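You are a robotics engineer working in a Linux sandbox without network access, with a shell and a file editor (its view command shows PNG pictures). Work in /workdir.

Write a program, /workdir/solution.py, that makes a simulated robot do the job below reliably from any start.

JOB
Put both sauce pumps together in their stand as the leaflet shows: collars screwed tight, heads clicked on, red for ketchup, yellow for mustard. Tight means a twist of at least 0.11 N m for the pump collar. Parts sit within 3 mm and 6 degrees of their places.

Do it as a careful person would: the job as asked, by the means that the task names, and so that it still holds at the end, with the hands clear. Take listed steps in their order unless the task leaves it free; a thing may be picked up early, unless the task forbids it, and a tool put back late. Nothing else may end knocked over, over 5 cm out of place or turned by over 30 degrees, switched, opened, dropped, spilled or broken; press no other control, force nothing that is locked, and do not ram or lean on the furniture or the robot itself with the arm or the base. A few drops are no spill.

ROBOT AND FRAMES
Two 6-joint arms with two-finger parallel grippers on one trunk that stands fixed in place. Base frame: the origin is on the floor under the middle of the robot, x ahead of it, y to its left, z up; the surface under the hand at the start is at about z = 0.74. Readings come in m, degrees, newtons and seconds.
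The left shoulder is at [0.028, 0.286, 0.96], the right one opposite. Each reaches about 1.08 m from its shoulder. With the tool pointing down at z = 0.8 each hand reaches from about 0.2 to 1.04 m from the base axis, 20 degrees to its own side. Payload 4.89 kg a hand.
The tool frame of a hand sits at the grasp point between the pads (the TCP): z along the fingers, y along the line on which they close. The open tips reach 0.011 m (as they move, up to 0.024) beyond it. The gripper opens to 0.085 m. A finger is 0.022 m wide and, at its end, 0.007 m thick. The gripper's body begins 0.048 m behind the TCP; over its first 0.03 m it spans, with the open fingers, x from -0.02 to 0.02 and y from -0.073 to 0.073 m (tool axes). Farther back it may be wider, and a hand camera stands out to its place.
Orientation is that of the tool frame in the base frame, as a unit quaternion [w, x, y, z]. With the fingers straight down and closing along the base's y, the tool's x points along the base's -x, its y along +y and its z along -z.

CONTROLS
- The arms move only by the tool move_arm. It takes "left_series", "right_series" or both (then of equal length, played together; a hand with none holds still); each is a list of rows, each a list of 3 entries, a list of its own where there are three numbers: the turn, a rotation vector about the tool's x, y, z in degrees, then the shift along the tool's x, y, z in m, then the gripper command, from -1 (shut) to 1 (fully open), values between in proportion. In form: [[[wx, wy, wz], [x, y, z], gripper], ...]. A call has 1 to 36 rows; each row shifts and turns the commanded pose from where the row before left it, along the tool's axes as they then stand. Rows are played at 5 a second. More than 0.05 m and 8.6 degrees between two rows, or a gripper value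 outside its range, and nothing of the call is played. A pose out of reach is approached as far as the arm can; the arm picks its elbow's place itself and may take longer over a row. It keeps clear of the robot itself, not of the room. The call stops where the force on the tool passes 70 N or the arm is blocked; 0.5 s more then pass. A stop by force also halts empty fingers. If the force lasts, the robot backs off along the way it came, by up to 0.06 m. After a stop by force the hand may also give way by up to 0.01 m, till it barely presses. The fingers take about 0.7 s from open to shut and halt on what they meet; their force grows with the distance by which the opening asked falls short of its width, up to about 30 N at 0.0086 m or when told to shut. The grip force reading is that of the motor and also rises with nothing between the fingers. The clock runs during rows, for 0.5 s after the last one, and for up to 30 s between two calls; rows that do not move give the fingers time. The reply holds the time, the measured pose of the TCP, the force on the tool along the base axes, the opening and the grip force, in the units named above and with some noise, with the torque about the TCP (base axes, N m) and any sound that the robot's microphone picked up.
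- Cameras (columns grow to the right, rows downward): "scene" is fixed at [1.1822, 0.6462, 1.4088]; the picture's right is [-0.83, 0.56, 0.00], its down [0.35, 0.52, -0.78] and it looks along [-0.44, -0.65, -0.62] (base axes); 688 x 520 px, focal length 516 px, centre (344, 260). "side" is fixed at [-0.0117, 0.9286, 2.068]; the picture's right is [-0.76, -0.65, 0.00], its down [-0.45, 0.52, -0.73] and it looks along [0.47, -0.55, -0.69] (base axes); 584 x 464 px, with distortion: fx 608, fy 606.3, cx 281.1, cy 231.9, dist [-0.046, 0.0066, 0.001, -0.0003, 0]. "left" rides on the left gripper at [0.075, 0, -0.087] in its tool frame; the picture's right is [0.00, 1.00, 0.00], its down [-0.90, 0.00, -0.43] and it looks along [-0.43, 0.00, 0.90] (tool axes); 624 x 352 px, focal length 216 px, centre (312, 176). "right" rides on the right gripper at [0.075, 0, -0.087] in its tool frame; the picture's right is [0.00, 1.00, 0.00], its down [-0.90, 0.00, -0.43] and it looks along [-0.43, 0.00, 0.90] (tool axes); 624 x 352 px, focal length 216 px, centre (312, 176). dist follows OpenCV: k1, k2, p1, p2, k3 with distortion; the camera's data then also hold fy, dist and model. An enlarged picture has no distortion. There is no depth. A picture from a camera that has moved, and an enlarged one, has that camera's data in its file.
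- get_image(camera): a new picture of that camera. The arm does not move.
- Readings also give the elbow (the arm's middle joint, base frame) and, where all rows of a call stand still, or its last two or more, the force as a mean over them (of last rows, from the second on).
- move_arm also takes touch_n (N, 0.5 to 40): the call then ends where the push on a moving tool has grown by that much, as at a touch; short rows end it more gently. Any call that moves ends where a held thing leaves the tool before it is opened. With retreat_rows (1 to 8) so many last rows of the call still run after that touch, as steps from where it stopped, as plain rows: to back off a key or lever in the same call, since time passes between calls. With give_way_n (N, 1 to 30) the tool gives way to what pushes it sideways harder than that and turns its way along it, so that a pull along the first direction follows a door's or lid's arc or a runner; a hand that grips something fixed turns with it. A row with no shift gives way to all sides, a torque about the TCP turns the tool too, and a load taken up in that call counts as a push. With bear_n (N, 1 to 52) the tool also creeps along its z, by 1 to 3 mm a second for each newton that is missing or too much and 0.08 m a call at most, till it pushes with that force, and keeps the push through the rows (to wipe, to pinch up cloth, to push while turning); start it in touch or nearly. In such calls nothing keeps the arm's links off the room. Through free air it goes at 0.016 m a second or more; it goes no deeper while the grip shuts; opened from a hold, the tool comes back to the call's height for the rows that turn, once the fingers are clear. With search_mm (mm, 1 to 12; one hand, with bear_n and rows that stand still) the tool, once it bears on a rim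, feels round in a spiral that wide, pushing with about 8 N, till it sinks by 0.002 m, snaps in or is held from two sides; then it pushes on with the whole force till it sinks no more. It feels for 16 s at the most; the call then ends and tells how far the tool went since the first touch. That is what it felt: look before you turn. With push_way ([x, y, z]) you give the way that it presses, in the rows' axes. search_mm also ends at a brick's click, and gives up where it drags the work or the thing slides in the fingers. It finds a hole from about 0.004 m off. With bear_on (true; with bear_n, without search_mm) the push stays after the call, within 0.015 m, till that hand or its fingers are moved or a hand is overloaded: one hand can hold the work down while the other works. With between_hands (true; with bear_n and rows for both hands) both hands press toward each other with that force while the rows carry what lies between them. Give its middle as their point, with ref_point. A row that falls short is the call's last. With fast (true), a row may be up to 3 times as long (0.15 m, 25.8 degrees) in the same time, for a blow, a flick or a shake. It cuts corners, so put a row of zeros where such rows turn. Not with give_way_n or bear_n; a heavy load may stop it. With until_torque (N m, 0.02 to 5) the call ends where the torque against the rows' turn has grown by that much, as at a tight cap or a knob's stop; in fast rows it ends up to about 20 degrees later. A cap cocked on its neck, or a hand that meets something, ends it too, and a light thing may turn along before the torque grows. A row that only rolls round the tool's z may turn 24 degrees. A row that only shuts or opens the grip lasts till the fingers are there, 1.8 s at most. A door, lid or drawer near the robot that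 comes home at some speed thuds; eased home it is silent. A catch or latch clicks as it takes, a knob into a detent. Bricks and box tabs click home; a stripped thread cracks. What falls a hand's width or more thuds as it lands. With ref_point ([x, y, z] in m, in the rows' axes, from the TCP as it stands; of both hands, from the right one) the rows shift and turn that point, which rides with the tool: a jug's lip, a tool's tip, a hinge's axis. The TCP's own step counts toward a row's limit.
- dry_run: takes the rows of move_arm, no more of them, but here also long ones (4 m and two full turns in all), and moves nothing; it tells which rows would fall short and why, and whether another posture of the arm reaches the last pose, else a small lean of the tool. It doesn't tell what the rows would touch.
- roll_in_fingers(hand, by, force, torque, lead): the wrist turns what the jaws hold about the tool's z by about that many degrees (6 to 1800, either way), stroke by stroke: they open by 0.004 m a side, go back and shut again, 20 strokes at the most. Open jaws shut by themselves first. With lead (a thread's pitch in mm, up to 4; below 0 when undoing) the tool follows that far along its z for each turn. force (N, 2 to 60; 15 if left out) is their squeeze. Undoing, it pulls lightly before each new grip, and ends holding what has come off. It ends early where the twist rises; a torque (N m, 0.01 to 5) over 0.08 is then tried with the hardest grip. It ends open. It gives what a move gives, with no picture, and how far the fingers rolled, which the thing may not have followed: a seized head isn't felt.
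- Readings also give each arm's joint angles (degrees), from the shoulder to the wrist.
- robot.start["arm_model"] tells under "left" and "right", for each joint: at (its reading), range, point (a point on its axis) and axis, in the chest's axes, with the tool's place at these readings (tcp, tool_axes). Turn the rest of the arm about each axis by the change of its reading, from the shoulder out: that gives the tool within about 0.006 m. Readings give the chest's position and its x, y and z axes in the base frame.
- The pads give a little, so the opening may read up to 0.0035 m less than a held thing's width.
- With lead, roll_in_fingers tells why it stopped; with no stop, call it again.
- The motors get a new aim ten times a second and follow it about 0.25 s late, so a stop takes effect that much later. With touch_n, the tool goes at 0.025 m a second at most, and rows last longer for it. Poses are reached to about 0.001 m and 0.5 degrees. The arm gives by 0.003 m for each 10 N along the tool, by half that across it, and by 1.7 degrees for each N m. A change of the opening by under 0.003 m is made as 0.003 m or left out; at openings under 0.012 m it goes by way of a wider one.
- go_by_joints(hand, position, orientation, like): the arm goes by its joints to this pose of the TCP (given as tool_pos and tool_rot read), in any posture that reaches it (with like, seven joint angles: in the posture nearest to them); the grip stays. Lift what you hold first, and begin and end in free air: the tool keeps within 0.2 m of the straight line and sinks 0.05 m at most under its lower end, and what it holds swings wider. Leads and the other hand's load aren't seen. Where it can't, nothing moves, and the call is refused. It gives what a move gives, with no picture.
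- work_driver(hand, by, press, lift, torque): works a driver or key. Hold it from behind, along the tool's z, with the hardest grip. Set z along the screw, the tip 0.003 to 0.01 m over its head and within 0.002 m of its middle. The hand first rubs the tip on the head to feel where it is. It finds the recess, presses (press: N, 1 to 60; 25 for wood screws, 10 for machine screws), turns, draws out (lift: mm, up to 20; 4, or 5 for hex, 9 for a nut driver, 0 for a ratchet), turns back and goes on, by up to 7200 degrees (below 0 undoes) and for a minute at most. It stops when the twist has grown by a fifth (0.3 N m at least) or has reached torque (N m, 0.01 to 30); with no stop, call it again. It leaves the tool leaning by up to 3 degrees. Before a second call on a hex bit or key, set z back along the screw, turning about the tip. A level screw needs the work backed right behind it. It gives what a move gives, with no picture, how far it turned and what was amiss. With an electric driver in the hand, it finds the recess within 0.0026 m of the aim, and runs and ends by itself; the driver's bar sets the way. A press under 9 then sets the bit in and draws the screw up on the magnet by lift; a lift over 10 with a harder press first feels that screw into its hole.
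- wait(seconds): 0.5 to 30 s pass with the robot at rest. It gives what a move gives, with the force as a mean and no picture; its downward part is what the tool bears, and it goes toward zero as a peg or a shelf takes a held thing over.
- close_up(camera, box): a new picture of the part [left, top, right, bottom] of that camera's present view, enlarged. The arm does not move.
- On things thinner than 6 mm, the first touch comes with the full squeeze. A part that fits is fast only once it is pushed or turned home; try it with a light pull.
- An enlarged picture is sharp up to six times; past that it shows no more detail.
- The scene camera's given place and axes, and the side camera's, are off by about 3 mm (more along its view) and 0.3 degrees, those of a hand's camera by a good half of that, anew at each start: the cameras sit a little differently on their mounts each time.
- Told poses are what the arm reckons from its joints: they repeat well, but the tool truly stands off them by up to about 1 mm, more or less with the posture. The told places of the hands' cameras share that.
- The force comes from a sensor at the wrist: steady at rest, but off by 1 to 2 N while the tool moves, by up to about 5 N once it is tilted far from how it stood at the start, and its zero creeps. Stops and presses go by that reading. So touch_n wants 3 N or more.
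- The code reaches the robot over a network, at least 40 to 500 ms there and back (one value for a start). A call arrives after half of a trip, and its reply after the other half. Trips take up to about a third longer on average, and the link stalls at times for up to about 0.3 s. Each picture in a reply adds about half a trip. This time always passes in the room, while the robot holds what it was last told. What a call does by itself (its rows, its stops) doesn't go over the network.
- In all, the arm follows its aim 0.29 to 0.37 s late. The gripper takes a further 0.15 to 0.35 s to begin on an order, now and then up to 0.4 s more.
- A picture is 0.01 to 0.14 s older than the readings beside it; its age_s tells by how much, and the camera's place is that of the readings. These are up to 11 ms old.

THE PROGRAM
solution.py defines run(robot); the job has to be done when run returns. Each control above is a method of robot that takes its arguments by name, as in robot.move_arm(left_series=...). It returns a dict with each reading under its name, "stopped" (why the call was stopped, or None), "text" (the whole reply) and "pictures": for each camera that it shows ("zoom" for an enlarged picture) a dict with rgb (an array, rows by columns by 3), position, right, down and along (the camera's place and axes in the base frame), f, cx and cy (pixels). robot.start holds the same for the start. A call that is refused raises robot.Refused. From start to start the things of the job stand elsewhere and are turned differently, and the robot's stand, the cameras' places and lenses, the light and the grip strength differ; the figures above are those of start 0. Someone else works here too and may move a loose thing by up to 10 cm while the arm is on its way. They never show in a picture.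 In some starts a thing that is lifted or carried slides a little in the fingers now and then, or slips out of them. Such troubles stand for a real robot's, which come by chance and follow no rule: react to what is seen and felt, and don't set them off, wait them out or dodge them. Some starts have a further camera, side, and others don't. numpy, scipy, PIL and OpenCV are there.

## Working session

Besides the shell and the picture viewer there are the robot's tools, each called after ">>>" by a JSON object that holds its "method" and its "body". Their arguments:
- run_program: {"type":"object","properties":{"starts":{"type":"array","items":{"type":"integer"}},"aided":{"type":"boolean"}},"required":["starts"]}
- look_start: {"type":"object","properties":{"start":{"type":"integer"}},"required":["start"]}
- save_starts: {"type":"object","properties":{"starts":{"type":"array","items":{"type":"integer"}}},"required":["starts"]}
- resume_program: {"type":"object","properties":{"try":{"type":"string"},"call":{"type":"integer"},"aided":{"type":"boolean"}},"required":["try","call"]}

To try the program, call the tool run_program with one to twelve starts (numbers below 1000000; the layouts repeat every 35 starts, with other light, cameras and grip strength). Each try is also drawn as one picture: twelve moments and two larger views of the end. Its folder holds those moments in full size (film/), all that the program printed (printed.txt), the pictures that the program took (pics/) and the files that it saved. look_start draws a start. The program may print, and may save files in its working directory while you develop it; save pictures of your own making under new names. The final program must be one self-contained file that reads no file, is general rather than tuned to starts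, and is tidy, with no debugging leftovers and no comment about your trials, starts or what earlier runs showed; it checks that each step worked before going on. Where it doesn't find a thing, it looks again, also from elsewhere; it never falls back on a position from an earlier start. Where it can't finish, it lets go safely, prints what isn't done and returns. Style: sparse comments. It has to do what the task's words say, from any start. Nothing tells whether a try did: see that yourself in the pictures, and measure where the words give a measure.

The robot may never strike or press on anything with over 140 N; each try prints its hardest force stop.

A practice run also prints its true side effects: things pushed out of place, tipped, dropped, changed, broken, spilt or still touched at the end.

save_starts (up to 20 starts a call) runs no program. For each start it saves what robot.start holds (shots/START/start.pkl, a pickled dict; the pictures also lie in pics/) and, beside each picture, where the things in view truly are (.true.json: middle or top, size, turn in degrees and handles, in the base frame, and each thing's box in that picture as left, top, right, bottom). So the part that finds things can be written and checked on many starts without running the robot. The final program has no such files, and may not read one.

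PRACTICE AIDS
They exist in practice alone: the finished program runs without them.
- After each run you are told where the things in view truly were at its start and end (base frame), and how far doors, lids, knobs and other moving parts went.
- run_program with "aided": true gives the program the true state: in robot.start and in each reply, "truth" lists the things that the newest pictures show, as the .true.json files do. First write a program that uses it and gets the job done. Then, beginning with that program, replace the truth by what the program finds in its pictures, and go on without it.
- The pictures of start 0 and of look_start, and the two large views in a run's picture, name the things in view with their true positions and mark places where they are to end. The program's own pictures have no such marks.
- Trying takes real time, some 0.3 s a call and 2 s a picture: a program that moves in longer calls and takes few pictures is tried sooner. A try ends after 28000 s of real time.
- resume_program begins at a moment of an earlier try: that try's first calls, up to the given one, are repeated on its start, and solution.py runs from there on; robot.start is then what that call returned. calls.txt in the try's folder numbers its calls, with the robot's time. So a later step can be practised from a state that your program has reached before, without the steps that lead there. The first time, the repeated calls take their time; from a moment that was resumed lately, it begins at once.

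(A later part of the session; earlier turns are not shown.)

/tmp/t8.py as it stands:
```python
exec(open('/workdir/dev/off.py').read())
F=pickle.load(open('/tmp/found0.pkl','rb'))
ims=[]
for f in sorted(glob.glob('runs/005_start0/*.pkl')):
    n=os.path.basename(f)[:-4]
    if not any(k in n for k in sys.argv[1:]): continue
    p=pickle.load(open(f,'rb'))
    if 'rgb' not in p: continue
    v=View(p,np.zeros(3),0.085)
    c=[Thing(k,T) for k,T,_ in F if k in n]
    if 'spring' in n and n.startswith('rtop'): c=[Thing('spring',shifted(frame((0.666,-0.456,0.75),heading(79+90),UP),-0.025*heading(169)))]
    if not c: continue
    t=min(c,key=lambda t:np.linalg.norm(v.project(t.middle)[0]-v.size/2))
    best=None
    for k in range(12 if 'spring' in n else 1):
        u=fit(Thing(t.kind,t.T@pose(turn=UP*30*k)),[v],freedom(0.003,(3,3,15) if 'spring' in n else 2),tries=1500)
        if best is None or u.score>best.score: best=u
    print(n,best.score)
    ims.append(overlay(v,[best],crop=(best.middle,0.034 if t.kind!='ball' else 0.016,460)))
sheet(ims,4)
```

```bash
cd /workdir && cat src/d_see.py src/e_find.py; cat dev/t12.py; cat dev/ed.py; cat dev/build.py
```

```text
# ---------------------------------------------------------------- seeing

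MOUNT = frame((0.075, 0, -0.087), (-0.4314, 0, 0.9021), EY)


class View:
    """A hand camera's picture, with the camera's pose, the tool's pose and the picture's gradient tensor."""

    def __init__(self, picture, mount_error, gap, cast=1):
        self.rgb = np.float32(np.asarray(picture['rgb']) / cast)
        camera = self.camera(picture)
        self.eye, self.axes, self.tool = at(camera, *mount_error), camera[:3, :3].T, camera @ inverse(MOUNT)
        self.hand = [(self.tool @ box.T, box) for box in finger_boxes(gap)]
        self.f, self.centre = picture['f'], np.array([picture['cx'], picture['cy']]) - 0.5
        self.size = np.array(self.rgb.shape[1::-1])
        smooth = cv2.GaussianBlur(self.rgb, (0, 0), 0.8)
        gx, gy = (cv2.Scharr(smooth, -1, dx, 1 - dx) / 32 for dx in (1, 0))
        self.tensor = np.dstack([(gx * gx).mean(2), (gx * gy).mean(2), (gy * gy).mean(2)])
        self.noise = 1.5 + 2.5 * np.sqrt(np.percentile(self.tensor[..., 0] + self.tensor[..., 2], 40))

    @staticmethod
    def camera(picture):
        return frame(picture['position'], picture['along'], np.array(picture['right']))

    def project(self, points):
        local = (points - self.eye) @ self.axes.T
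        depth = np.maximum(local[..., 2], 1e-6)
        return self.centre + self.f * local[..., :2] / depth[..., None], depth

    def rays(self, uv):
        return np.c_[(uv - self.centre) / self.f, np.ones(len(uv))] @ self.axes

    def shows(self, uv, margin=2):
        return np.all((uv > margin) & (uv < self.size - 1 - margin), -1)

    def hidden(self, points, solids, slack):
        return blocked(points, self.eye, solids, slack)


def blocked(points, eye, solids, slack):
    out = np.zeros(len(points), bool)
    if len(points):
        middle = points.mean(0)
        spread, way = np.linalg.norm(points - middle, axis=1).max(), eye - middle
        for T, solid in solids:
            off = T[:3, 3] - middle
            if np.linalg.norm(off - way * np.clip(off @ way / (way @ way), 0, 1)) < spread + solid.reach:
                out |= solid.blocks((points - T[:3, 3]) @ T[:3, :3], (eye - points) @ T[:3, :3], slack)
    return out


def sample(image, uv):
    uv = np.asarray(uv, np.float32)
    return cv2.remap(image, uv[..., 0], uv[..., 1], cv2.INTER_LINEAR, borderMode=cv2.BORDER_REPLICATE)


def contour(thing, view, others=(), stride=1):
    """The visible edge samples of a thing: points, pixels, picture normals, pixels per metre and weights."""
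    rows = thing.shape.edges[::stride]
    points, tangents, radius = apply(thing.T, rows[:, :3]), rows[:, 3:6] @ thing.T[:3, :3].T, rows[:, 6:7]
    ray = view.eye - points
    square = ray - tangents * dot(ray, tangents)[:, None]
    lean = np.abs(radius) / np.maximum(np.linalg.norm(square, axis=1, keepdims=True), 1e-9)
    points = points + radius * np.sqrt(np.maximum(1 - lean ** 2, 0)) * unit(np.cross(tangents, ray))
    points = points + np.abs(radius) * np.minimum(lean, 1) * unit(square)
    uv, depth = view.project(points)
    facing = np.linalg.norm(np.cross(tangents, unit(ray)), axis=1)
    keep = view.shows(uv) & (lean[:, 0] < 0.9) & (facing > 0.15)
    if thing.kind not in ('spring', 'ball'):
        keep[keep] = ~view.hidden(points[keep], thing.solids(), 0.0007)
    keep[keep] = ~view.hidden(points[keep], others, 0.0003)
    keep[keep] = ~view.hidden(points[keep], view.hand, -0.0008)
    points, uv, depth = points[keep], uv[keep], depth[keep]
    across = np.cross(points - view.eye, tangents[keep])
    across /= np.linalg.norm(across @ view.axes[:2].T, axis=1, keepdims=True) + 1e-12
    return points, uv, across @ view.axes[:2].T, across * (view.f / depth)[:, None], rows[keep, 7] * facing[keep]


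class Evidence:
    """The picture edges near a thing's outline in some views, as a function of a small move of the thing."""
    PEAKS = 5

    def __init__(self, thing, views, others, span, stride=1):
        self.middle = thing.middle
        parts = [self.gather(thing, view, others, span, stride) for view in views]
        parts = [p for p in parts if p] or [(np.zeros((1, 6)), *np.zeros((2, 1, self.PEAKS)), np.zeros(1))]
        self.slope, self.where, self.strength, self.weight = (np.concatenate(p).astype(np.float32) for p in zip(*parts))
        self.seen = self.weight.sum() * stride / thing.shape.edges[:, 7].sum()

    def gather(self, thing, view, others, span, stride):
        if not view.shows(view.project(self.middle)[0], -0.1 * view.f / np.linalg.norm(self.middle - view.eye)):
            return None
        points, uv, normal, gain, weight = contour(thing, view, others, stride)
        if len(points) < 3:
            return None
        n = int(span * np.linalg.norm(gain, axis=1).mean()) + 4
        steps = np.arange(-n, n + 1)
        t = sample(view.tensor, uv[:, None] + steps[:, None] * normal[:, None])
        nx, ny = normal.T[..., None]
        energy = np.maximum(t[..., 0] * nx * nx + 2 * t[..., 1] * nx * ny + t[..., 2] * ny * ny, 0)
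        aligned = (energy / (t[..., 0] + t[..., 2] + 1e-6)) ** 4
        size = np.sqrt(energy)
        a, b, c = size[:, :-2], size[:, 1:-1], size[:, 2:]
        nearby = cv2.dilate(size.astype(np.float32), np.ones((1, 7)))
        strength = (aligned * energy / (energy + view.noise ** 2 + 0.1 * nearby ** 2))[:, 1:-1] * ((b >= a) & (b > c))
        where = steps[1:-1] + np.clip(0.5 * (a - c) / (a - 2 * b + c - 1e-9), -0.5, 0.5)
        best = np.argsort(-strength, 1)[:, :self.PEAKS]
        slope = np.hstack([gain, np.cross(points - self.middle, gain) * np.pi / 180])
        return slope, np.take_along_axis(where, best, 1), np.take_along_axis(strength, best, 1), weight

    def tolerance(self, blur):
        return np.hypot(0.7, blur * np.linalg.norm(self.slope[:, :3], axis=1))[:, None]

    def scores(self, moves, blur):
        off = (self.where - (moves.astype(np.float32) @ self.slope.T)[..., None]) / self.tolerance(blur)
        return (self.strength * np.exp(-0.5 * off * off)).max(-1) @ self.weight / (self.weight.sum() + 1e-9)

    def climb(self, move, blur, centre, spread):
        """One reweighted least squares step, with a normal prior on the move."""
        tolerance = self.tolerance(blur)
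        pull = self.strength * np.exp(-0.5 * ((self.where - (self.slope @ move)[:, None]) / tolerance) ** 2)
        mass = (pull ** 2).sum(1) + 1e-9
        aim = (pull ** 2 * self.where).sum(1) / mass
        weight = 0.1 * self.weight * pull.max(1) / tolerance[:, 0] ** 2
        A = self.slope @ spread
        normal = A.T @ (A * weight[:, None]) + np.eye(A.shape[1])
        return centre + spread @ np.linalg.solve(normal, A.T @ (weight * (aim - self.slope @ centre)))


def freedom(shift, turn, axes=np.eye(3)):
    """How far a pose may be off, as a matrix: metres along and degrees about some axes."""
    out = np.zeros((6, 6))
    out[:3, :3], out[3:, 3:] = axes * np.asarray(shift), axes * np.asarray(turn)
    return out


def fit(thing, views, spread, others=(), tries=200, stride=1, rounds=3):
    """Moves the thing to where its edges agree best with the pictures, and scores it there."""
    rng = np.random.default_rng(0)
    size = np.linalg.norm(thing.shape.edges[:, :3] - (0, 0, thing.shape.height / 2), axis=1).mean()
    span = np.linalg.norm(spread[:3], axis=1).max() + 0.5 * size * np.radians(np.linalg.norm(spread[3:], axis=1).max())
    centre = np.zeros(6)
    for k in range(rounds):
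        seen = Evidence(thing, views, others, 2 * span, stride)
        blur = max(0.25 * span, 0.0001)
        starts = [np.zeros(6)]
        if tries and k == 0:
            moves = rng.normal(size=(tries, 6)) * rng.uniform(0.3, 1.2, (tries, 1)) @ spread.T
            starts += list(moves[np.argsort(-seen.scores(moves, blur))[:4]])
        for i, move in enumerate(starts):
            for b in np.geomspace(blur, 0.0001, 7):
                move = seen.climb(move, b, centre, spread)
            starts[i] = move
        move = starts[np.argmax(seen.scores(np.array(starts), 0.0002))]
        thing.T = shifted(turned(thing.T, seen.middle, move[3:]), move[:3])
        centre, span = centre - move, min(span, 0.002)
    thing.score, thing.seen = float(seen.scores(move[None], 0.0003)[0]), seen.seen
    return thing


def colour_cast(view):
    """What the camera makes of grey, from a picture that is mostly of the steel table."""
    pixels = view.rgb[(view.rgb.mean(2) > 0.5 * np.median(view.rgb)) & (view.rgb.max(2) < 245)] + 1
    return np.median(pixels / pixels.mean(1, keepdims=True), 0)


def find_mount_error(picture, gap):
    """Where the camera sits off its told place, in its own axes, from the look of the open fingers."""
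    view = View(picture, np.zeros(3), gap)
    view.hand = []
    fingers = Thing('pads', view.tool, shape=pads(gap))
    fit(fingers, [view], freedom((0.0015, 0.0015, 0.004), 0, view.axes.T), tries=1500)
    return view.axes @ (view.tool - fingers.T)[:3, 3], fingers.score


# ---------------------------------------------------------------- finding things on the table

def rests(tilt, step=360, spins=(0,), first=0, last=360):
    """Orientations with the axis at a tilt, for all ways round."""
    return [spin(way) @ pose(turn=EY * tilt) @ spin(own) for way in range(first, last, step) for own in spins]


BOARD_TOP = TABLE + 0.008
RESTS = {
    'blue board': [rests(0, 3)], 'green board': [rests(0, 3)], 'stand': [rests(0, 3, last=180), rests(0, 3, first=180)],
    'leaflet': [rests(0, 1, first=way, last=way + 90) for way in range(-45, 315, 90)],
    'jar': [rests(0), rests(9, 36), rests(90, 8, last=180), rests(90, 8, first=180)],
    'cover': [rests(0), rests(6, 45), rests(180)],
    'barrel': [rests(0, 15, last=60), rests(86, 5, (0, 30), last=180), rests(86, 5, (0, 30), first=180)],
    'ball': [rests(0)],
    'spring': [rests(0, 90), rests(90, 10, (0, 90, 180, 270), first=90, last=270)],
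    'plunger': [rests(0), rests(95, 6), rests(86, 6)],
    'collar': [rests(0), rests(18, 45), rests(90, 12)],
    'head': [rests(0, 15), rests(22, 60, range(0, 360, 24)), rests(82, 12, (-74, 74)), rests(180, 15)],
}
FLOORS = (*BOARDS, 'stand')
FLAT = (*FLOORS, 'leaflet')
COLOURS = {'red': (357, 22, 0.2), 'yellow': (48, 22, 0.2), 'blue': (212, 28, 0.15), 'green': (150, 32, 0.08)}


def lowest(thing):
    rows = thing.shape.edges
    upward = (rows[:, 3:6] @ thing.T[:3, :3].T)[:, 2]
    return (apply(thing.T, rows[:, :3])[:, 2] - np.abs(rows[:, 6]) * np.sqrt(1 - np.minimum(upward ** 2, 1))).min()


def body(thing):
    return np.vstack([apply(thing.T, solid.skin(0.02)) for solid in thing.shape.solids])


def solids_of(things):
    return [solid for thing in things for solid in thing.solids()]


def distance(points, solids, limit=0.03):
    """Signed distance from points to the nearest solid; what is beyond the limit counts as the limit."""
    flat = points.reshape(-1, 3)
    out = np.full(len(flat), limit)
    low, high = flat.min(0), flat.max(0)
    for T, solid in solids:
        if np.linalg.norm(T[:3, 3] - np.clip(T[:3, 3], low, high)) < solid.reach + limit:
            local = (flat - T[:3, 3]) @ T[:3, :3]
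            near = np.flatnonzero(np.einsum('ij,ij->i', local, local) < (solid.reach + limit) ** 2)
            out[near] = np.minimum(out[near], solid.distance(local[near]))
    return out.reshape(points.shape[:-1])


def looks(points, views, others):
    """The share of some points on a surface that shows each colour, is dark, or glitters as small steel does."""
    found = [np.zeros((1, 4))]
    for view in views:
        uv = view.project(points)[0]
        uv = uv[None, view.shows(uv) & ~view.hidden(points, others, 0.001) & ~view.hidden(points, view.hand, -0.001)]
        if uv.size:
            energy = sample(view.tensor, uv)[0] @ (1, 0, 1)
            hsv = cv2.cvtColor(sample(view.rgb, uv), cv2.COLOR_RGB2HSV)[0]
            found.append(np.c_[hsv, energy / (energy + view.noise ** 2)])
    hue, saturation, value, busy = np.vstack(found).T
    tint = saturation - 12 / np.maximum(value, 1)
    out = {name: np.mean((tint > least) & (np.abs(wrap(hue - middle)) < width))
           for name, (middle, width, least) in COLOURS.items()}
    return {**out, 'dark': np.mean((tint < 0.2) & (value < 130)), 'glitter': (busy.mean() / 0.75) ** 2}


def judge(thing, views, others):
    """The edge score, lowered where little was seen or the surface looks wrong."""
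    score = thing.score * thing.seen / (thing.seen + 0.15)
    for names, expected, points in thing.shape.patches:
        shiny = names == ['glitter']
        share = looks(apply(thing.T, points), views, others if shiny else others + thing.solids())
        thing.colour = max(names, key=share.get)
        score *= np.clip(share[thing.colour] / expected, 0.25, 2 if shiny else 1)
    return score


def leeway(thing):
    """How far a roughly known pose of a resting thing may be off."""
    if thing.kind in FLAT:
        return freedom((0.003, 0.003, 0.0005), (0, 0, 2))
    return freedom((0.002, 0.002, 0.0007), (1, 1, 5)) if thing.level else freedom(0.002, 5)


def refit(thing, views, spread, others, slides, stride=1):
    """Long parts also match, less well, when slid or spun along themselves: tries those poses too."""
    steps = np.arange(-5, 6) if slides else np.zeros(1)
    if thing.kind == 'spring':
        moves = [(0.00185 * k, 90 * k) for k in steps] if slides else [(0, turn) for turn in range(0, 360, 45)]
    elif thing.kind in ('barrel', 'plunger'):
        moves = [(0.0025 * k, turn) for k in steps[::2] for turn in ((0, 20, 40) if thing.kind == 'barrel' else (0,))]
    else:
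        return thing
    tries = [Thing(thing.kind, thing.T @ pose(UP * slide, UP * turn)) for slide, turn in [(0, 0)] + moves]
    thing.T = max(tries, key=lambda t: judge(fit(t, views, spread * 0.5, others, 0, stride, 1), views, others)).T
    return fit(thing, views, spread, others, 600)


class Search:
    """Casts the picture edges of all views onto level planes, where edges that lie in a plane add up."""
    CELL, RISE, PAD = 0.002, 0.004, 130

    def __init__(self, views, low, high):
        self.views, self.low = views, np.array(low)
        self.cells = np.ceil((np.array(high) - low) / self.CELL).astype(int)
        self.rays = [self.edge_rays(view) for view in views]
        self.planes = {}
        above = dict(rgb=np.zeros((400, 400, 3)), position=UP * 10, along=-UP, right=EX, f=4000, cx=200, cy=200)
        self.above = View(above, np.zeros(3), OPEN)
        self.above.hand = []

    @staticmethod
    def edge_rays(view):
        xx, xy, yy = np.moveaxis(view.tensor, -1, 0)
        turn, energy = 0.5 * np.arctan2(2 * xy, xx - yy), np.hypot(2 * xy, xx - yy)
        normal = np.dstack([np.cos(turn), np.sin(turn)])
        uv = np.dstack(np.meshgrid(*map(np.arange, view.size))).astype(np.float32)
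        strength = energy / (energy + view.noise ** 2 + 0.1 * cv2.dilate(energy, np.ones((7, 7))))
        keep = (energy >= sample(energy, uv + normal)) & (energy > sample(energy, uv - normal)) & (strength > 0.35)
        rays = view.rays(uv[keep])
        across = np.cross(rays, np.c_[-normal[keep][:, 1], normal[keep][:, 0]] @ view.axes[:2])
        rays = rays / -np.minimum(rays[:, 2:], -0.2)
        weight = strength[keep] * np.exp(2j * np.arctan2(across[:, 1], across[:, 0])) / view.f
        keep = ~view.hidden(view.eye + rays * (view.eye[2] - TABLE), view.hand, -0.002)
        return rays[keep], weight[keep]

    def explain(self, thing):
        """Takes the edges of a known thing out of the search."""
        solids = thing.solids()[1 if thing.kind in FLOORS else 0:]
        for i, (view, (rays, weight)) in enumerate(zip(self.views, self.rays)):
            keep = ~view.hidden(view.eye + rays * (view.eye[2] - TABLE), solids, -0.0012)
            self.rays[i] = rays[keep], weight[keep]
        self.planes = {}

    def plane(self, level):
        if level not in self.planes:
            size = self.cells + 2 * self.PAD
            field, cover = np.zeros(size.prod(), complex), np.zeros(size, np.float32)
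            for view, (rays, weight) in zip(self.views, self.rays):
                drop = view.eye[2] - TABLE - level * self.RISE
                cell = np.rint(((view.eye + rays * drop)[:, :2] - self.low) / self.CELL).astype(int) + self.PAD
                keep = np.all((cell >= 0) & (cell < size), 1)
                np.add.at(field, cell[keep] @ (size[1], 1), weight[keep] * drop / self.CELL)
                corners = view.rays(np.array([(0, 0), (1, 0), (1, 1), (0, 1)]) * view.size)
                corners = view.eye + corners * drop / -np.minimum(corners[:, 2:], -0.2)
                corners = (corners[:, :2] - self.low) / self.CELL
                cover += cv2.fillConvexPoly(np.zeros(size, np.uint8), np.int32(corners[:, ::-1] + self.PAD), 1)
            field = cv2.GaussianBlur(np.float32(np.dstack([field.real, field.imag]).reshape(*size, 2)), (0, 0), 0.75)
            field *= (2 / (cover + 0.7))[..., None]
            field *= 100 / np.maximum(np.hypot(field[..., 0], field[..., 1]), 1)[..., None]
            turns = np.arange(8) * np.pi / 4
            self.planes[level] = [np.int8(field[..., 0] * np.cos(a) + field[..., 1] * np.sin(a)) for a in turns]
        return self.planes[level]

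    def match(self, thing):
        """The coarse score of a thing, as it is posed over the origin, for every cell."""
        points, _, _, across, weight = contour(thing, self.above)
        cells = np.rint(points[:, :2] / self.CELL).astype(int) + self.PAD
        levels = np.rint((points[:, 2] - TABLE) / self.RISE).astype(int)
        turns = np.rint(bearing(across) / 22.5).astype(int) % 8
        total = np.zeros(self.cells, np.int16)
        picks = np.searchsorted(np.cumsum(weight), (np.arange(64) + 0.5) / 64 * weight.sum())
        for k in picks:
            (i, j), (n, m) = cells[k], self.cells
            total += self.plane(levels[k])[turns[k]][i:i + n, j:j + m]
        return total

    def guesses(self, kind, count, boards):
        """The most likely poses of a kind of thing, for each way in which it may rest."""
        grid = self.low + self.CELL * np.moveaxis(np.indices(self.cells), 0, -1)
        off_board = np.full(self.cells, 1.0)
        for board in boards:
            local = (grid - board.T[:2, 3]) @ board.T[:2, :2]
            off_board = np.minimum(off_board, (np.abs(local) - board.shape.solids[0].half[:2]).max(-1))
        out = [Thing(kind, board.T @ pose(np.array([RINGS[kind][0], RINGS[kind][1] * BOARDS[board.kind], 8]) * MM))
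               for board in boards if kind in ('barrel', 'spring', 'plunger') and board.kind in BOARDS]
        for family in RESTS[kind]:
            best, which, poses = np.zeros(self.cells, np.int16), np.zeros(self.cells, np.int16), []
            slack = 0.004 if Thing(kind, family[0]).level else 0.03
            floors = [(TABLE, True)] if kind in FLAT else [(TABLE, off_board > -slack), (BOARD_TOP, off_board < slack)]
            for turn in family:
                thing = Thing(kind, turn)
                resting = shifted(turn, -thing.middle * (1, 1, 0) - UP * (0 if kind in FLAT else lowest(thing)))
                for floor, allowed in floors:
                    poses.append(shifted(resting, UP * floor))
                    total = self.match(Thing(kind, poses[-1])) * allowed
                    which[total > best] = len(poses) - 1
                    np.maximum(best, total, out=best)
            peaks = np.argwhere((best == cv2.dilate(best, np.ones((7, 7)))) & (best > 500))
            for i, j in peaks[np.argsort(-best[tuple(peaks.T)])[:count]]:
                out.append(Thing(kind, shifted(poses[which[i, j]], (*grid[i, j], 0))))
        return out

    def confirms(self, thing, others):
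        """Whether a known thing is still at its place."""
        trial = fit(Thing(thing.kind, thing.T), self.views, leeway(thing), others, 100, 2, 2)
        there = judge(trial, self.views, others) > max(0.15, 0.65 * thing.score * (thing.kind not in FLAT))
        thing.T = trial.T if there else thing.T
        return there

    def find(self, kind, count, known, credit):
        """Up to so many things of a kind that keep out of the known ones and of each other."""
        others, floors, found = solids_of(known), [thing for thing in known if thing.kind in FLOORS], []

        def worth(thing):
            astray = kind not in FLAT and distance(thing.middle, solids_of(floors), 0.2) > 0.13
            return judge(thing, self.views, others) * credit(thing) * (0.75 if astray else 1)

        guesses = self.guesses(kind, count + 3, floors)
        guesses.sort(key=lambda t: -worth(fit(t, self.views, leeway(t), others, 100, 2, 2)))
        guesses = guesses[:count + 3]
        for thing in guesses:
            thing.score = worth(refit(thing, self.views, leeway(thing), others, not thing.upright, 2))
        self.tried = guesses
        for thing in sorted(guesses, key=lambda t: -t.score):
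            points = apply(thing.T, thing.shape.edges[:, :3])
            apart = all(np.linalg.norm(thing.middle - t.middle) > 0.016 for t in found)
            inside = np.mean(distance(points, others + solids_of(found)) < -0.002)
            if len(found) < count and thing.score > 0.15 and apart and inside < 0.1:
                found.append(thing)
        for thing in found:
            self.explain(thing)
        return found
exec(open('/workdir/dev/t8.py').read().split('def one')[0])
run='048_start1421'; d=f'/workdir/runs/{run}/'
calls=[int(l.split()[0]) for l in open(d+'calls.txt') if 'close_up' in l]
job=Job.__new__(Job); job.hands={}
for k,n in enumerate(SIDE):
    v=View({**json.load(open(d+f'pics/000_{n}.json')),'rgb':np.array(Image.open(d+f'pics/000_{n}.png').convert('RGB'))},np.zeros(3),0.085)
    job.hands[n]=Hand(n,v.tool,colour_cast(v)); job.hands[n].mount_error=find_mount_error(picture_of(run,calls[k]),0.0852)[0]
job.things=[]; job.pumps=[Pump(c) for c in WELLS]; job.mistaken=[]
if os.path.exists('/tmp/t12.pkl'): job.things=[Thing(*t) for t in pickle.load(open('/tmp/t12.pkl','rb'))]; job.set_stand([t for t in job.things if t.kind=='stand'])
else:
    job.survey(first_views(run)); pickle.dump([(t.kind,t.T,t.colour) for t in job.things],open('/tmp/t12.pkl','wb'))
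L,R=job.hands.values(); red,yel=job.pumps
ims=[]
def debug(what,*a):
    if what!='fit': return
    _,tag,views,t,before,others,*s=a
    print(f'   {tag} {t.kind} s{t.score:.2f} seen {t.seen:.2f} at {t.middle*1000} moved {(t.middle-Thing(t.kind,before).middle)*1000} tilt {angle(t.axis,UP):.1f}')
    if tag!='part' : ims.extend(overlay(v,[t],0.75,others) for v in views)
def pictures(hand,a,b,gap):
    P={hand:picture_of(run,a),job.other(hand):picture_of(run,b)}
    for h,p in P.items(): h.aim=View.camera(p)@inverse(MOUNT); h.gap=gap if h is hand else OPEN
    job.look=lambda h,pts: job.view(h,P[h])
    print(a,b)
def take(kind,side): return max(job.loose(kind),key=lambda t:side*t.middle[1])
for pump,hand,a,b in ((red,L,43,44),(yel,R,59,60)):
    jar=take('jar',SIDE[hand.name]); jar.T=pump.seat('jar'); pictures(hand,a,b,0.0166); print(job.seated(hand,pump,jar)); pump.parts['jar']=jar
c=take('cover',1); c.T=red.seat('cover'); pictures(L,75,76,0.055); print(job.seated(L,red,c)); red.parts['cover']=c
c=take('cover',-1); R.held=c; ims.clear(); R.hold=None
for a in (86,91,94,135,140,208):
    pictures(R,a,a+1,0.0419)
    if R.hold is None: R.hold=frame(UP*(0.0115+fingertip(0.043)),-UP,EX)
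    c.T=R.aim@inverse(R.hold)
    try:
        views=job.observe(R,yel,c)
        swung=[turned(c.T,at(R.aim,z=0.012),R.aim[:3,1]*turn) for turn in (-18,18)]
        job.measure(c,views,*swung); R.hold=inverse(c.T)@views[0].tool
    except Trouble as e: print(e)
cv2.imwrite('/tmp/m.png',np.vstack([np.hstack(ims[i:i+2]) for i in range(0,10,2)])[...,::-1])
def sub(f,a,b):
    f='/workdir/src/'+f+'.py'; s=open(f).read(); assert s.count(a)==1,(f,a,s.count(a)); open(f,'w').write(s.replace(a,b))
def between(f,a,b,new):
    f='/workdir/src/'+f+'.py'; s=open(f).read(); i=s.index(a); j=s.index(b,i) if b else len(s); open(f,'w').write(s[:i]+new+s[j:])
import glob,re,sys,py_compile
src=''.join(open(f).read().rstrip('\n')+'\n\n\n' if i else open(f).read().rstrip('\n')+'\n\n\n' for i,f in enumerate(sorted(glob.glob('/workdir/src/[a-y]_*.py'))))
src=re.sub(r'\n{4,}','\n\n\n',src).rstrip('\n')+'\n'
if 'final' in sys.argv:
    src=''.join(l for l in src.splitlines(True) if not re.match(r'\s*(debug\(|self\.tried)',l))
else:
    src=src.replace('job = Job(robot)',"job = Job(debug('start', robot))").replace("debug('note', f'=== {kind} {pump.colour}')","debug('note', f'=== {kind} {pump.colour}', self)")
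    src+=open('/workdir/dev/debug.py').read()
    for a in sys.argv[1:]: src+='\n'+open(a).read()
open('/workdir/solution.py','w').write(src); py_compile.compile('/workdir/solution.py',doraise=True); print(len(src.splitlines()),'lines')
```

```bash
cd /workdir && sed -n 1,140p src/f_plan.py; sed -n 270,284p src/h_job.py
```

```text
# ---------------------------------------------------------------- keeping clear

ROOM_SIDE = 0.8
FLOOR_CREDIT = 0.005    # the fingers may come this much nearer to a floor than to other things
BALL_AT = np.r_[0.3:1:5j, 2:3:10j, 4, 5.33:7:6j, 7.33:8:3j]
BALL_RADII = np.interp(BALL_AT, (0, 2, 2.3, 2.9, 3, 4, 5, 7, 7.5), (65, 68, 50, 48, 56, 45, 56, 58, 45)) * MM
BALL_WEIGHTS = np.maximum(1 - np.abs(BALL_AT[:, None] - np.arange(9)), 0)


def arm_balls(hand, T):
    """The middles of balls that cover the arm at these tool poses."""
    corners = arm_at(hand, joints_for(hand, T)[0])[1]
    upper = corners[..., :2, :] + corners[..., 3:4, :] - corners[..., 2:3, :]
    stub = corners[..., 2:3, :] + 0.05 * unit(corners[..., 2:3, :] - corners[..., 1:2, :])
    return BALL_WEIGHTS @ np.concatenate([upper, corners[..., 1:3, :], stub, corners[..., 2:, :]], -2)


def hand_solids(T, gap):
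    return [(T @ solid.T, solid) for solid in gripper_boxes(gap) + [Tube(0, 42, -290, -145)]]


def arm_solids(hand, T, gap):
    return hand_solids(T, gap) + [(pose(p), Ball(r)) for p, r in zip(arm_balls(hand, T), BALL_RADII)]


@lru_cache(None)
def hand_skin(gap_mm, step):
    return np.vstack([box.skin(step if k < 8 else 1.7 * step) for k, box in enumerate(gripper_boxes(gap_mm * MM))])


def skin(gap, step=0.006):
    return hand_skin(round(gap / MM), step)


def clearance(hand, poses, points, solids, side=ROOM_SIDE, floor=TABLE - FLOOR_CREDIT):
    """For each tool pose, how near the arm and some points that ride with the tool come to anything."""
    out = []
    for p, radii, limit in ((apply(poses, points), 0, 0.03), (arm_balls(hand, poses), BALL_RADII, 0.1)):
        room = np.minimum(p[..., 2] - floor, side - np.abs(p[..., 1]))
        out.append((np.minimum(distance(p, solids, limit), room) - radii).min(-1))
    return np.minimum(*out)


def sweep(T, way, steps):
    return np.array([shifted(T, way * s) for s in steps])


def drawn_back(T, *steps):
    return sweep(T, -T[:3, 2], steps)


def joint_line(hand, A, B, step=0.045, turn=8.0):
    """Tool poses on the way from A to B that is straight in the joints, without A."""
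    first, last = joints_for(hand, A)[0], joints_for(hand, B)[0]
    share = np.linspace(0, 1, 61)
    fine = arm_at(hand, first + np.outer(share, last - first))[0]
    turns = np.degrees(Rotation.from_matrix(np.swapaxes(fine[:-1, :3, :3], 1, 2) @ fine[1:, :3, :3]).magnitude())
    shifts = np.linalg.norm(np.diff(fine[:, :3, 3], axis=0), axis=1)
    effort = np.r_[0, np.cumsum(np.maximum(shifts / step, turns / turn) + 1e-9)]
    share = np.interp(np.linspace(0, effort[-1], int(effort[-1]) + 2)[1:], effort, share)
    return arm_at(hand, first + np.outer(share, last - first))[0]


def raised(hand, T, rise):
    """A pose higher by so much, drawn in toward the shoulder where it would be out of reach."""
    inward = unit((shoulder(hand) - T[:3, 3]) * (1, 1, 0))
    poses = sweep(shifted(T, UP * rise), inward, np.arange(0, 0.3, 0.01))
    within = np.flatnonzero(joints_for(hand, poses)[1] > 0)
    return poses[within[0]] if len(within) else None


def strain(hand, *poses):
    """A cost for poses near the ends of the joints' ranges; infinite beyond them."""
    margin = np.min([joints_for(hand, T)[1] for T in poses], 0)
    return np.where(margin > 0, np.maximum(1 - margin / 15, 0) ** 2 * 1.5, np.inf)


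def travel(hand, A, B):
    return np.abs(joints_for(hand, A)[0] - joints_for(hand, B)[0]).max(-1) / 360


def cheapest(costs, extra, patience=60):
    """The best of some options, where each has a known cost and a further one that is slow to work out."""
    best, which, misses = np.inf, None, 0
    for k in np.argsort(costs):
        if not costs[k] < best - 0.05 or misses > patience:
            break
        total = costs[k] + extra(k)
        misses += best < np.inf
        if total < best:
            best, which = total, k
    return best, which


# ---------------------------------------------------------------- grasps and seats

# Where a part may be gripped: its width there, that stretch of its axis, the lowest that a finger may reach, the leans
# of the tool, the step round the axis, and the grip's place off the axis, along and across the way the fingers close.
Zone = namedtuple('Zone', 'width bottom top lowest leans step along aside', defaults=(0, (), 15, 0, 0))
ZONES = {
    'jar': [Zone(4.6, 50, 85, 60, (0, 10, 20, 35, 50), along=r) for r in (42.25, -42.25)],
    'cover': [Zone(43, 10.5, 22, 11.5, (0, 10, 20, 30)), *(Zone(36, 6, 10, along=r) for r in (28, -28))],
    'barrel': [Zone(39, 85, 94, 74, (0, 15, 30, 45), 60), Zone(28.6, 5, 84, 38, (45, 55, 65, 75, 87))],
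    'ball': [Zone(16, 4, 12, -3, (0, 10, 20, 30), aside=aside) for aside in (0, 4, -4, 7, -7)],
    'spring': [Zone(20, 2, 50, 21, (0, 15, 30, 45, 55, 65, 75, 90))],
    'plunger': [Zone(10, 25, 78, 28, (0, 15, 30, 45, 55, 65, 75, 85, 95)), Zone(21, 1, 14)],
    'collar': [Zone(39, 1, 17, 1.5, (0, 10, 20, 30, 45))],
    'head': [Zone(33.6, 12, 22, 4.5, (0, 10, 20, 30, 45, 60, 75)), Zone(30, 0, 9.5)],
}
# Long parts may also be moved by their ends: how far the fingers then reach past the axis, and how far they are off it.
END_GRIPS = {'plunger': ((2, 3.5, 6), (0,)), 'spring': ((0, 3, 6, 8), (0, 3, -3))}
Grip = namedtuple('Grip', 'G width cost step')
BULKY = ('leaflet', 'jar', 'barrel', 'cover')
LYING = {'barrel': 86, 'spring': 90, 'plunger': 94}
# In the leaflet's order: what a part goes onto, its height there, the height of the mouth that it enters,
# and the height that the fingers must stay above.
Seat = namedtuple('Seat', 'base height mouth ledge')
SEATS = {
    'jar': Seat('stand', 8, 50, 50),
    'cover': Seat('jar', 79, 85, 85),
    'barrel': Seat('cover', -63, 22, 22),
    'ball': Seat('barrel', 5, 106, 106),
    'spring': Seat('barrel', 23, 106, 106),
    'plunger': Seat('barrel', 73, 106, 106),
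    'collar': Seat('barrel', 100.5, 151, 94),
    'head': Seat('plunger', 67, 78, 40),
}
HOVER, ABOVE_MOUTH, BACK_OFF, PASS_OPENING = 0.07, 0.014, 0.06, 0.014
# Poses between the arms in which a part may be handed over.
MEETINGS = frame(np.random.default_rng(2).uniform((0.58, -0.12, 0.98), (0.8, 0.12, 1.12), (6000, 3)),
                 *np.random.default_rng(3).normal(size=(2, 6000, 3)))
# The holding hand takes the cover's boss and the barrel's hexagon together: its lean, the height over the cover's foot
# at which it points, how far short of that it stays, and a cost.
HOLDS = ((79, 0.0248, 0.0125, 0), (72, 0.0235, 0.0165, 1))
HOLD_AWAY, HOLD_OPENING, HOLD_WIDTH = 0.08, 0.062, 0.044
# The turning hand swings about a point between its pads that lies on the pump's axis.
TURN_HEIGHT, TURN_PIVOT, TURN_AWAY, TURN_OPENING, TURN_WIDTH, STROKE_STEP = 0.0475, 0.0185, 0.055, 0.05, 0.039, 8


def finger_low(G, width):
        if trial.score > 0.3 and trial.seen > 0.05:
            plunger.T = trial.T

    def measure(self, part, views, *elsewhere):
        """Fits a part near its expected pose, or, failing that, farther from it. Tells whether it was seen."""
        others, best = self.others(part), None
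        for k, T in enumerate([part.T, part.T, *elsewhere]):
            spread = freedom(0.005 if k else 0.0015, 0 if part.kind == 'ball' else 8 if k else 2)
            trial = refit(fit(Thing(part.kind, T), views, spread, others, 1500), views, spread * 0.5, others, False)
            best = trial if best is None or trial.score > best.score + 0.03 else best
            if k and best.score > 0.42:
                break
        debug('fit', self, 'part', views, best, part.T, others)
        part.T = best.T if best.score > 0.25 else part.T
        return best.score > 0.25
```

```bash
cd /workdir && cat src/g_rig.py; cat dev/t8.py
```

```text
# ---------------------------------------------------------------- the robot

class Rig(Scene):
    """Moves the arms and takes pictures, and keeps track of both."""

    def __init__(self, robot):
        views = {name: View(robot.start['pictures'][name], np.zeros(3), OPEN) for name in SIDE}
        super().__init__({name: Hand(name, view.tool, colour_cast(view)) for name, view in views.items()})
        self.robot, self.reading, self.lenses = robot, robot.start, views
        for hand in self.hands.values():
            self.compare(hand, hand.aim)

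    def read(self, hand, what):
        return np.array(self.reading[f'{hand.name}_{what}'], float)

    def tool(self, hand):
        """The tool's pose as last read, in the frame that its camera's pictures are in."""
        told = Rotation.from_quat(np.roll(self.read(hand, 'tool_rot'), -1))
        turn = Rotation.from_rotvec(hand.bias[3:], degrees=True) * told
        return pose(self.read(hand, 'tool_pos') + hand.bias[:3], turn.as_rotvec(degrees=True))

    def compare(self, hand, pictured):
        T = self.tool(hand)
        hand.bias = hand.bias + np.r_[pictured[:3, 3] - T[:3, 3], T[:3, :3] @ turn_between(T, pictured)]

    def take(self, reading, moved=()):
        """Rows go on from the commanded pose, which isn't told: it is reckoned from the rows and the readings."""
        self.reading = reading
        for hand in self.hands.values():
            now, hand.gap = self.tool(hand), float(self.read(hand, 'finger_gap'))
            upset = reading['stopped'] or not close(now, hand.aim, 0.0025, 1.5)
            if upset or hand in moved:
                hand.calm = 0 if upset else hand.calm + 1
                share = 1 / np.clip(hand.calm, 1, 4)
                turn, shift = turn_between(hand.aim, now), (now - hand.aim)[:3, 3]
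                hand.aim = shifted(hand.aim @ pose(turn=turn * share), shift * share)
            if hand.held:
                hand.held.T = now @ inverse(hand.hold)
        for hand in self.hands.values():
            if hand.held and hand.gap < min(0.4 * hand.width, 0.004):
                part, hand.held = hand.held, None
                self.things.remove(part)
                raise Missing(f'the {part.kind} has slipped out')

    def play(self, paths, **options):
        """Moves the tools through their poses, and tells whether that went without a stop."""
        count = max(map(len, paths.values()))
        for first in range(0, count, 36):
            series, moved = {}, []
            for hand, poses in paths.items():
                poses = [hand.aim] + [poses[min(k, len(poses) - 1)] for k in range(first, min(count, first + 36))]
                series[hand.name + '_series'] = [
                    [turn_between(A, B).round(4).tolist(), (inverse(A) @ B)[:3, 3].round(6).tolist(), float(hand.grip)]
                    for A, B in zip(poses, poses[1:])]
                if not all(close(hand.aim, T, 1e-6, 1e-4) for T in poses):
                    moved.append(hand)
                hand.aim = poses[-1]
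            wanted = {hand: hand.aim for hand in paths}
            try:
                reading = self.robot.move_arm(**series, **options)
            except self.robot.Refused as refusal:
                self.take(self.robot.wait(seconds=0.5))
                raise Trouble(f'a move was refused: {refusal}')
            debug('play', self, paths, options, reading)
            self.take(reading, moved)
            if self.reading['stopped'] or any(not close(hand.aim, T, 0.004, 2) for hand, T in wanted.items()):
                return False
        return True

    def fingers(self, hand, opening):
        hand.ask(opening)
        self.play({hand: [hand.aim]})

    def creep(self, hand, *legs, touch=5):
        """Goes to each pose in turn, in steps of the given length, until the tool meets something."""
        poses = [hand.aim]
        for goal, step in legs:
            poses += line(poses[-1], goal, step, 3)
        return self.play({hand: poses[1:]}, touch_n=touch)

    def back_off(self, hand, opening, length):
        """Opens the fingers and draws them straight back."""
        hand.held = None
        self.fingers(hand, opening)
        clear, away = hand.aim @ pose(-UP * 0.02), hand.aim @ pose(-UP * length)
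        self.play({hand: line(hand.aim, clear, 0.005) + line(clear, away, 0.02) + [away]})

    def go(self, hand, goal, opening=None, make_room=True):
        """Takes a free way to the goal; the other arm is parked if it is in the way."""
        if make_room:
            self.make_room(hand, goal)
        if opening is not None:
            hand.ask(opening)
        for _ in range(3):
            try:
                way = self.route(hand, goal)
            except Trouble:
                if not make_room:
                    raise
                self.park(self.other(hand))
                way = self.route(hand, goal)
            if self.play({hand: way}):
                return
            if self.reading['stopped']:
                break
        raise Missing(f'the {hand.name} arm was stopped on its way')

    def make_room(self, hand, *poses):
        if clearance(hand.name, np.array(poses), hand.skin(0.012), self.other_arm(hand), np.inf, -np.inf).min() < 0.015:
            self.park(self.other(hand))

    def park(self, hand):
        goal = frame((0.5, 0.42 * SIDE[hand.name], 1.06), -UP, -EX)
        if not close(hand.aim, goal, 0.01, 5):
            self.go(hand, goal, make_room=False)

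    def pixels(self, hand, points):
        local, lens = apply(inverse(self.tool(hand) @ MOUNT), points), self.lenses[hand.name]
        return np.clip(lens.centre + lens.f * local[:, :2] / np.maximum(local[:, 2:], 0.02), 0, lens.size)

    def enlarge(self, hand, middle, share):
        """A new picture of that share of the hand camera's width, round a pixel."""
        size = self.lenses[hand.name].size
        half = np.clip(share, 1 / 6, 1) * size / 2
        middle = np.clip(middle, half, size - half)
        box = np.rint(np.r_[middle - half, middle + half]).astype(int).tolist()
        try:
            picture = self.robot.close_up(camera=hand.name, box=box)['pictures']['zoom']
        except self.robot.Refused as refusal:
            raise Trouble(f'a picture was refused: {refusal}')
        self.compare(hand, View.camera(picture) @ inverse(MOUNT))
        return picture

    def view(self, hand, picture):
        view = View(picture, hand.mount_error, hand.gap, hand.cast)
        view.hand += hand_solids(self.other(hand).aim, self.other(hand).gap)
        debug('view', self, hand, view)
        return view

    def look(self, hand, points):
        uv = self.pixels(hand, points)
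        share = 1.1 * (np.ptp(uv, axis=0) / self.lenses[hand.name].size).max()
        return self.view(hand, self.enlarge(hand, (uv.min(0) + uv.max(0)) / 2, share))

    def calibrate(self):
        """Finds how each camera sits on its hand, from the open fingers."""
        hands = self.hands.values()
        self.play({hand: line(hand.aim, shifted(hand.aim, UP * (1.05 - hand.aim[2, 3]))) for hand in hands})
        for hand in hands:
            picture = self.enlarge(hand, self.lenses[hand.name].size * (0.5, 0.676), 0.5)
            error, score = find_mount_error(picture, hand.gap)
            hand.mount_error = error * (score > 0.25)
            debug('note', f'{hand.name} mount {error * 1000} {score:.2f}')

    def scan(self, shift, outward):
        """Pictures of the table from above, reaching outward by so much; both arms sweep toward the left."""
        def spot(hand, k):
            side = SIDE[hand.name]
            k = k if side > 0 else 7 - k
            T = frame(np.zeros(3), -UP + EX * 0.25 * (k % 2), -side * EY)
            return shifted(T, np.array(shift) + ((0.69, 0.87)[k % 2], side * (0.08 * k - 0.03), 1.135) - at(T @ MOUNT))

        hands, views = list(self.hands.values()), []
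        for hand in hands[::-1]:
            self.go(hand, spot(hand, 0))
        for k in range(8):
            if k and not self.play({hand: line(hand.aim, spot(hand, k)) for hand in hands}):
                raise Trouble('the arms were stopped over the table')
            for hand in hands:
                middle = 0.8 + outward * (1 if hand.aim[0, 2] > 0.1 else -1)
                column = self.pixels(hand, np.array([(middle, hand.aim[1, 3], TABLE)]))[0, 0]
                views.append(self.view(hand, self.enlarge(hand, (column, 0), 0.564)))
                views[-1].hand += hand.held.solids() if hand.held else []
        return views
exec(open('/workdir/dev/off.py').read())
from multiprocessing import Pool
def debug(*a): pass
def first_views(run):
    d=f'/workdir/runs/{run}/'
    calls=[int(l.split()[0]) for l in open(d+'calls.txt') if 'close_up' in l]
    P=[picture_of(run,c) for c in calls[:18]]
    me=[find_mount_error(p,0.0852)[0] for p in P[:2]]
    cast=[colour_cast(View({**json.load(open(d+f'pics/000_{n}.json')),'rgb':np.array(Image.open(d+f'pics/000_{n}.png').convert('RGB'))},np.zeros(3),0.085)) for n in SIDE]
    V=[View(p,me[k%2],0.0852,cast[k%2]) for k,p in enumerate(P[2:])]
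    for k,v in enumerate(V): v.hand=v.hand+hand_solids(V[k^1].tool,0.085)
    return V
def one(run):
    V=first_views(run)
    se=Search(V,(0.37,-0.65),(1.17,0.65)); known=[]; msg=[]
    for kind in SEARCH_ORDER:
        n=1 if kind in FLAT else 2
        F=se.find(kind,n,known,lambda t:1); known+=F
        if kind in FLAT: msg.append(f'{kind[:3]} '+' '.join(f'{t.score:.2f}' for t in F)); continue
        def tag(t):
            far=distance(t.middle[None],solids_of([k for k in known if k.kind in FLOORS[:2]]),0.3)[0]
            return f'{t.score:.2f}'+(f't{angle(t.axis,UP):.0f}' if angle(t.axis,UP)>4 else '')+(f'F{far*100:.0f}' if far>0.06 else '')
        rest=[t for t in se.tried if all(np.linalg.norm(t.middle-f.middle)>0.03 for f in F)]
        msg.append(f'{kind[:3]} '+' '.join(map(tag,F))+(' MISSING' if len(F)<n else '')+(f' ({tag(max(rest,key=lambda t:t.score))})' if rest else ''))
    return f'{run} '+'; '.join(msg)
if __name__=='__main__':
    S=sys.argv[1:]
    with Pool(2) as p:
        for m in p.imap(one,S): print(m,flush=True)
```

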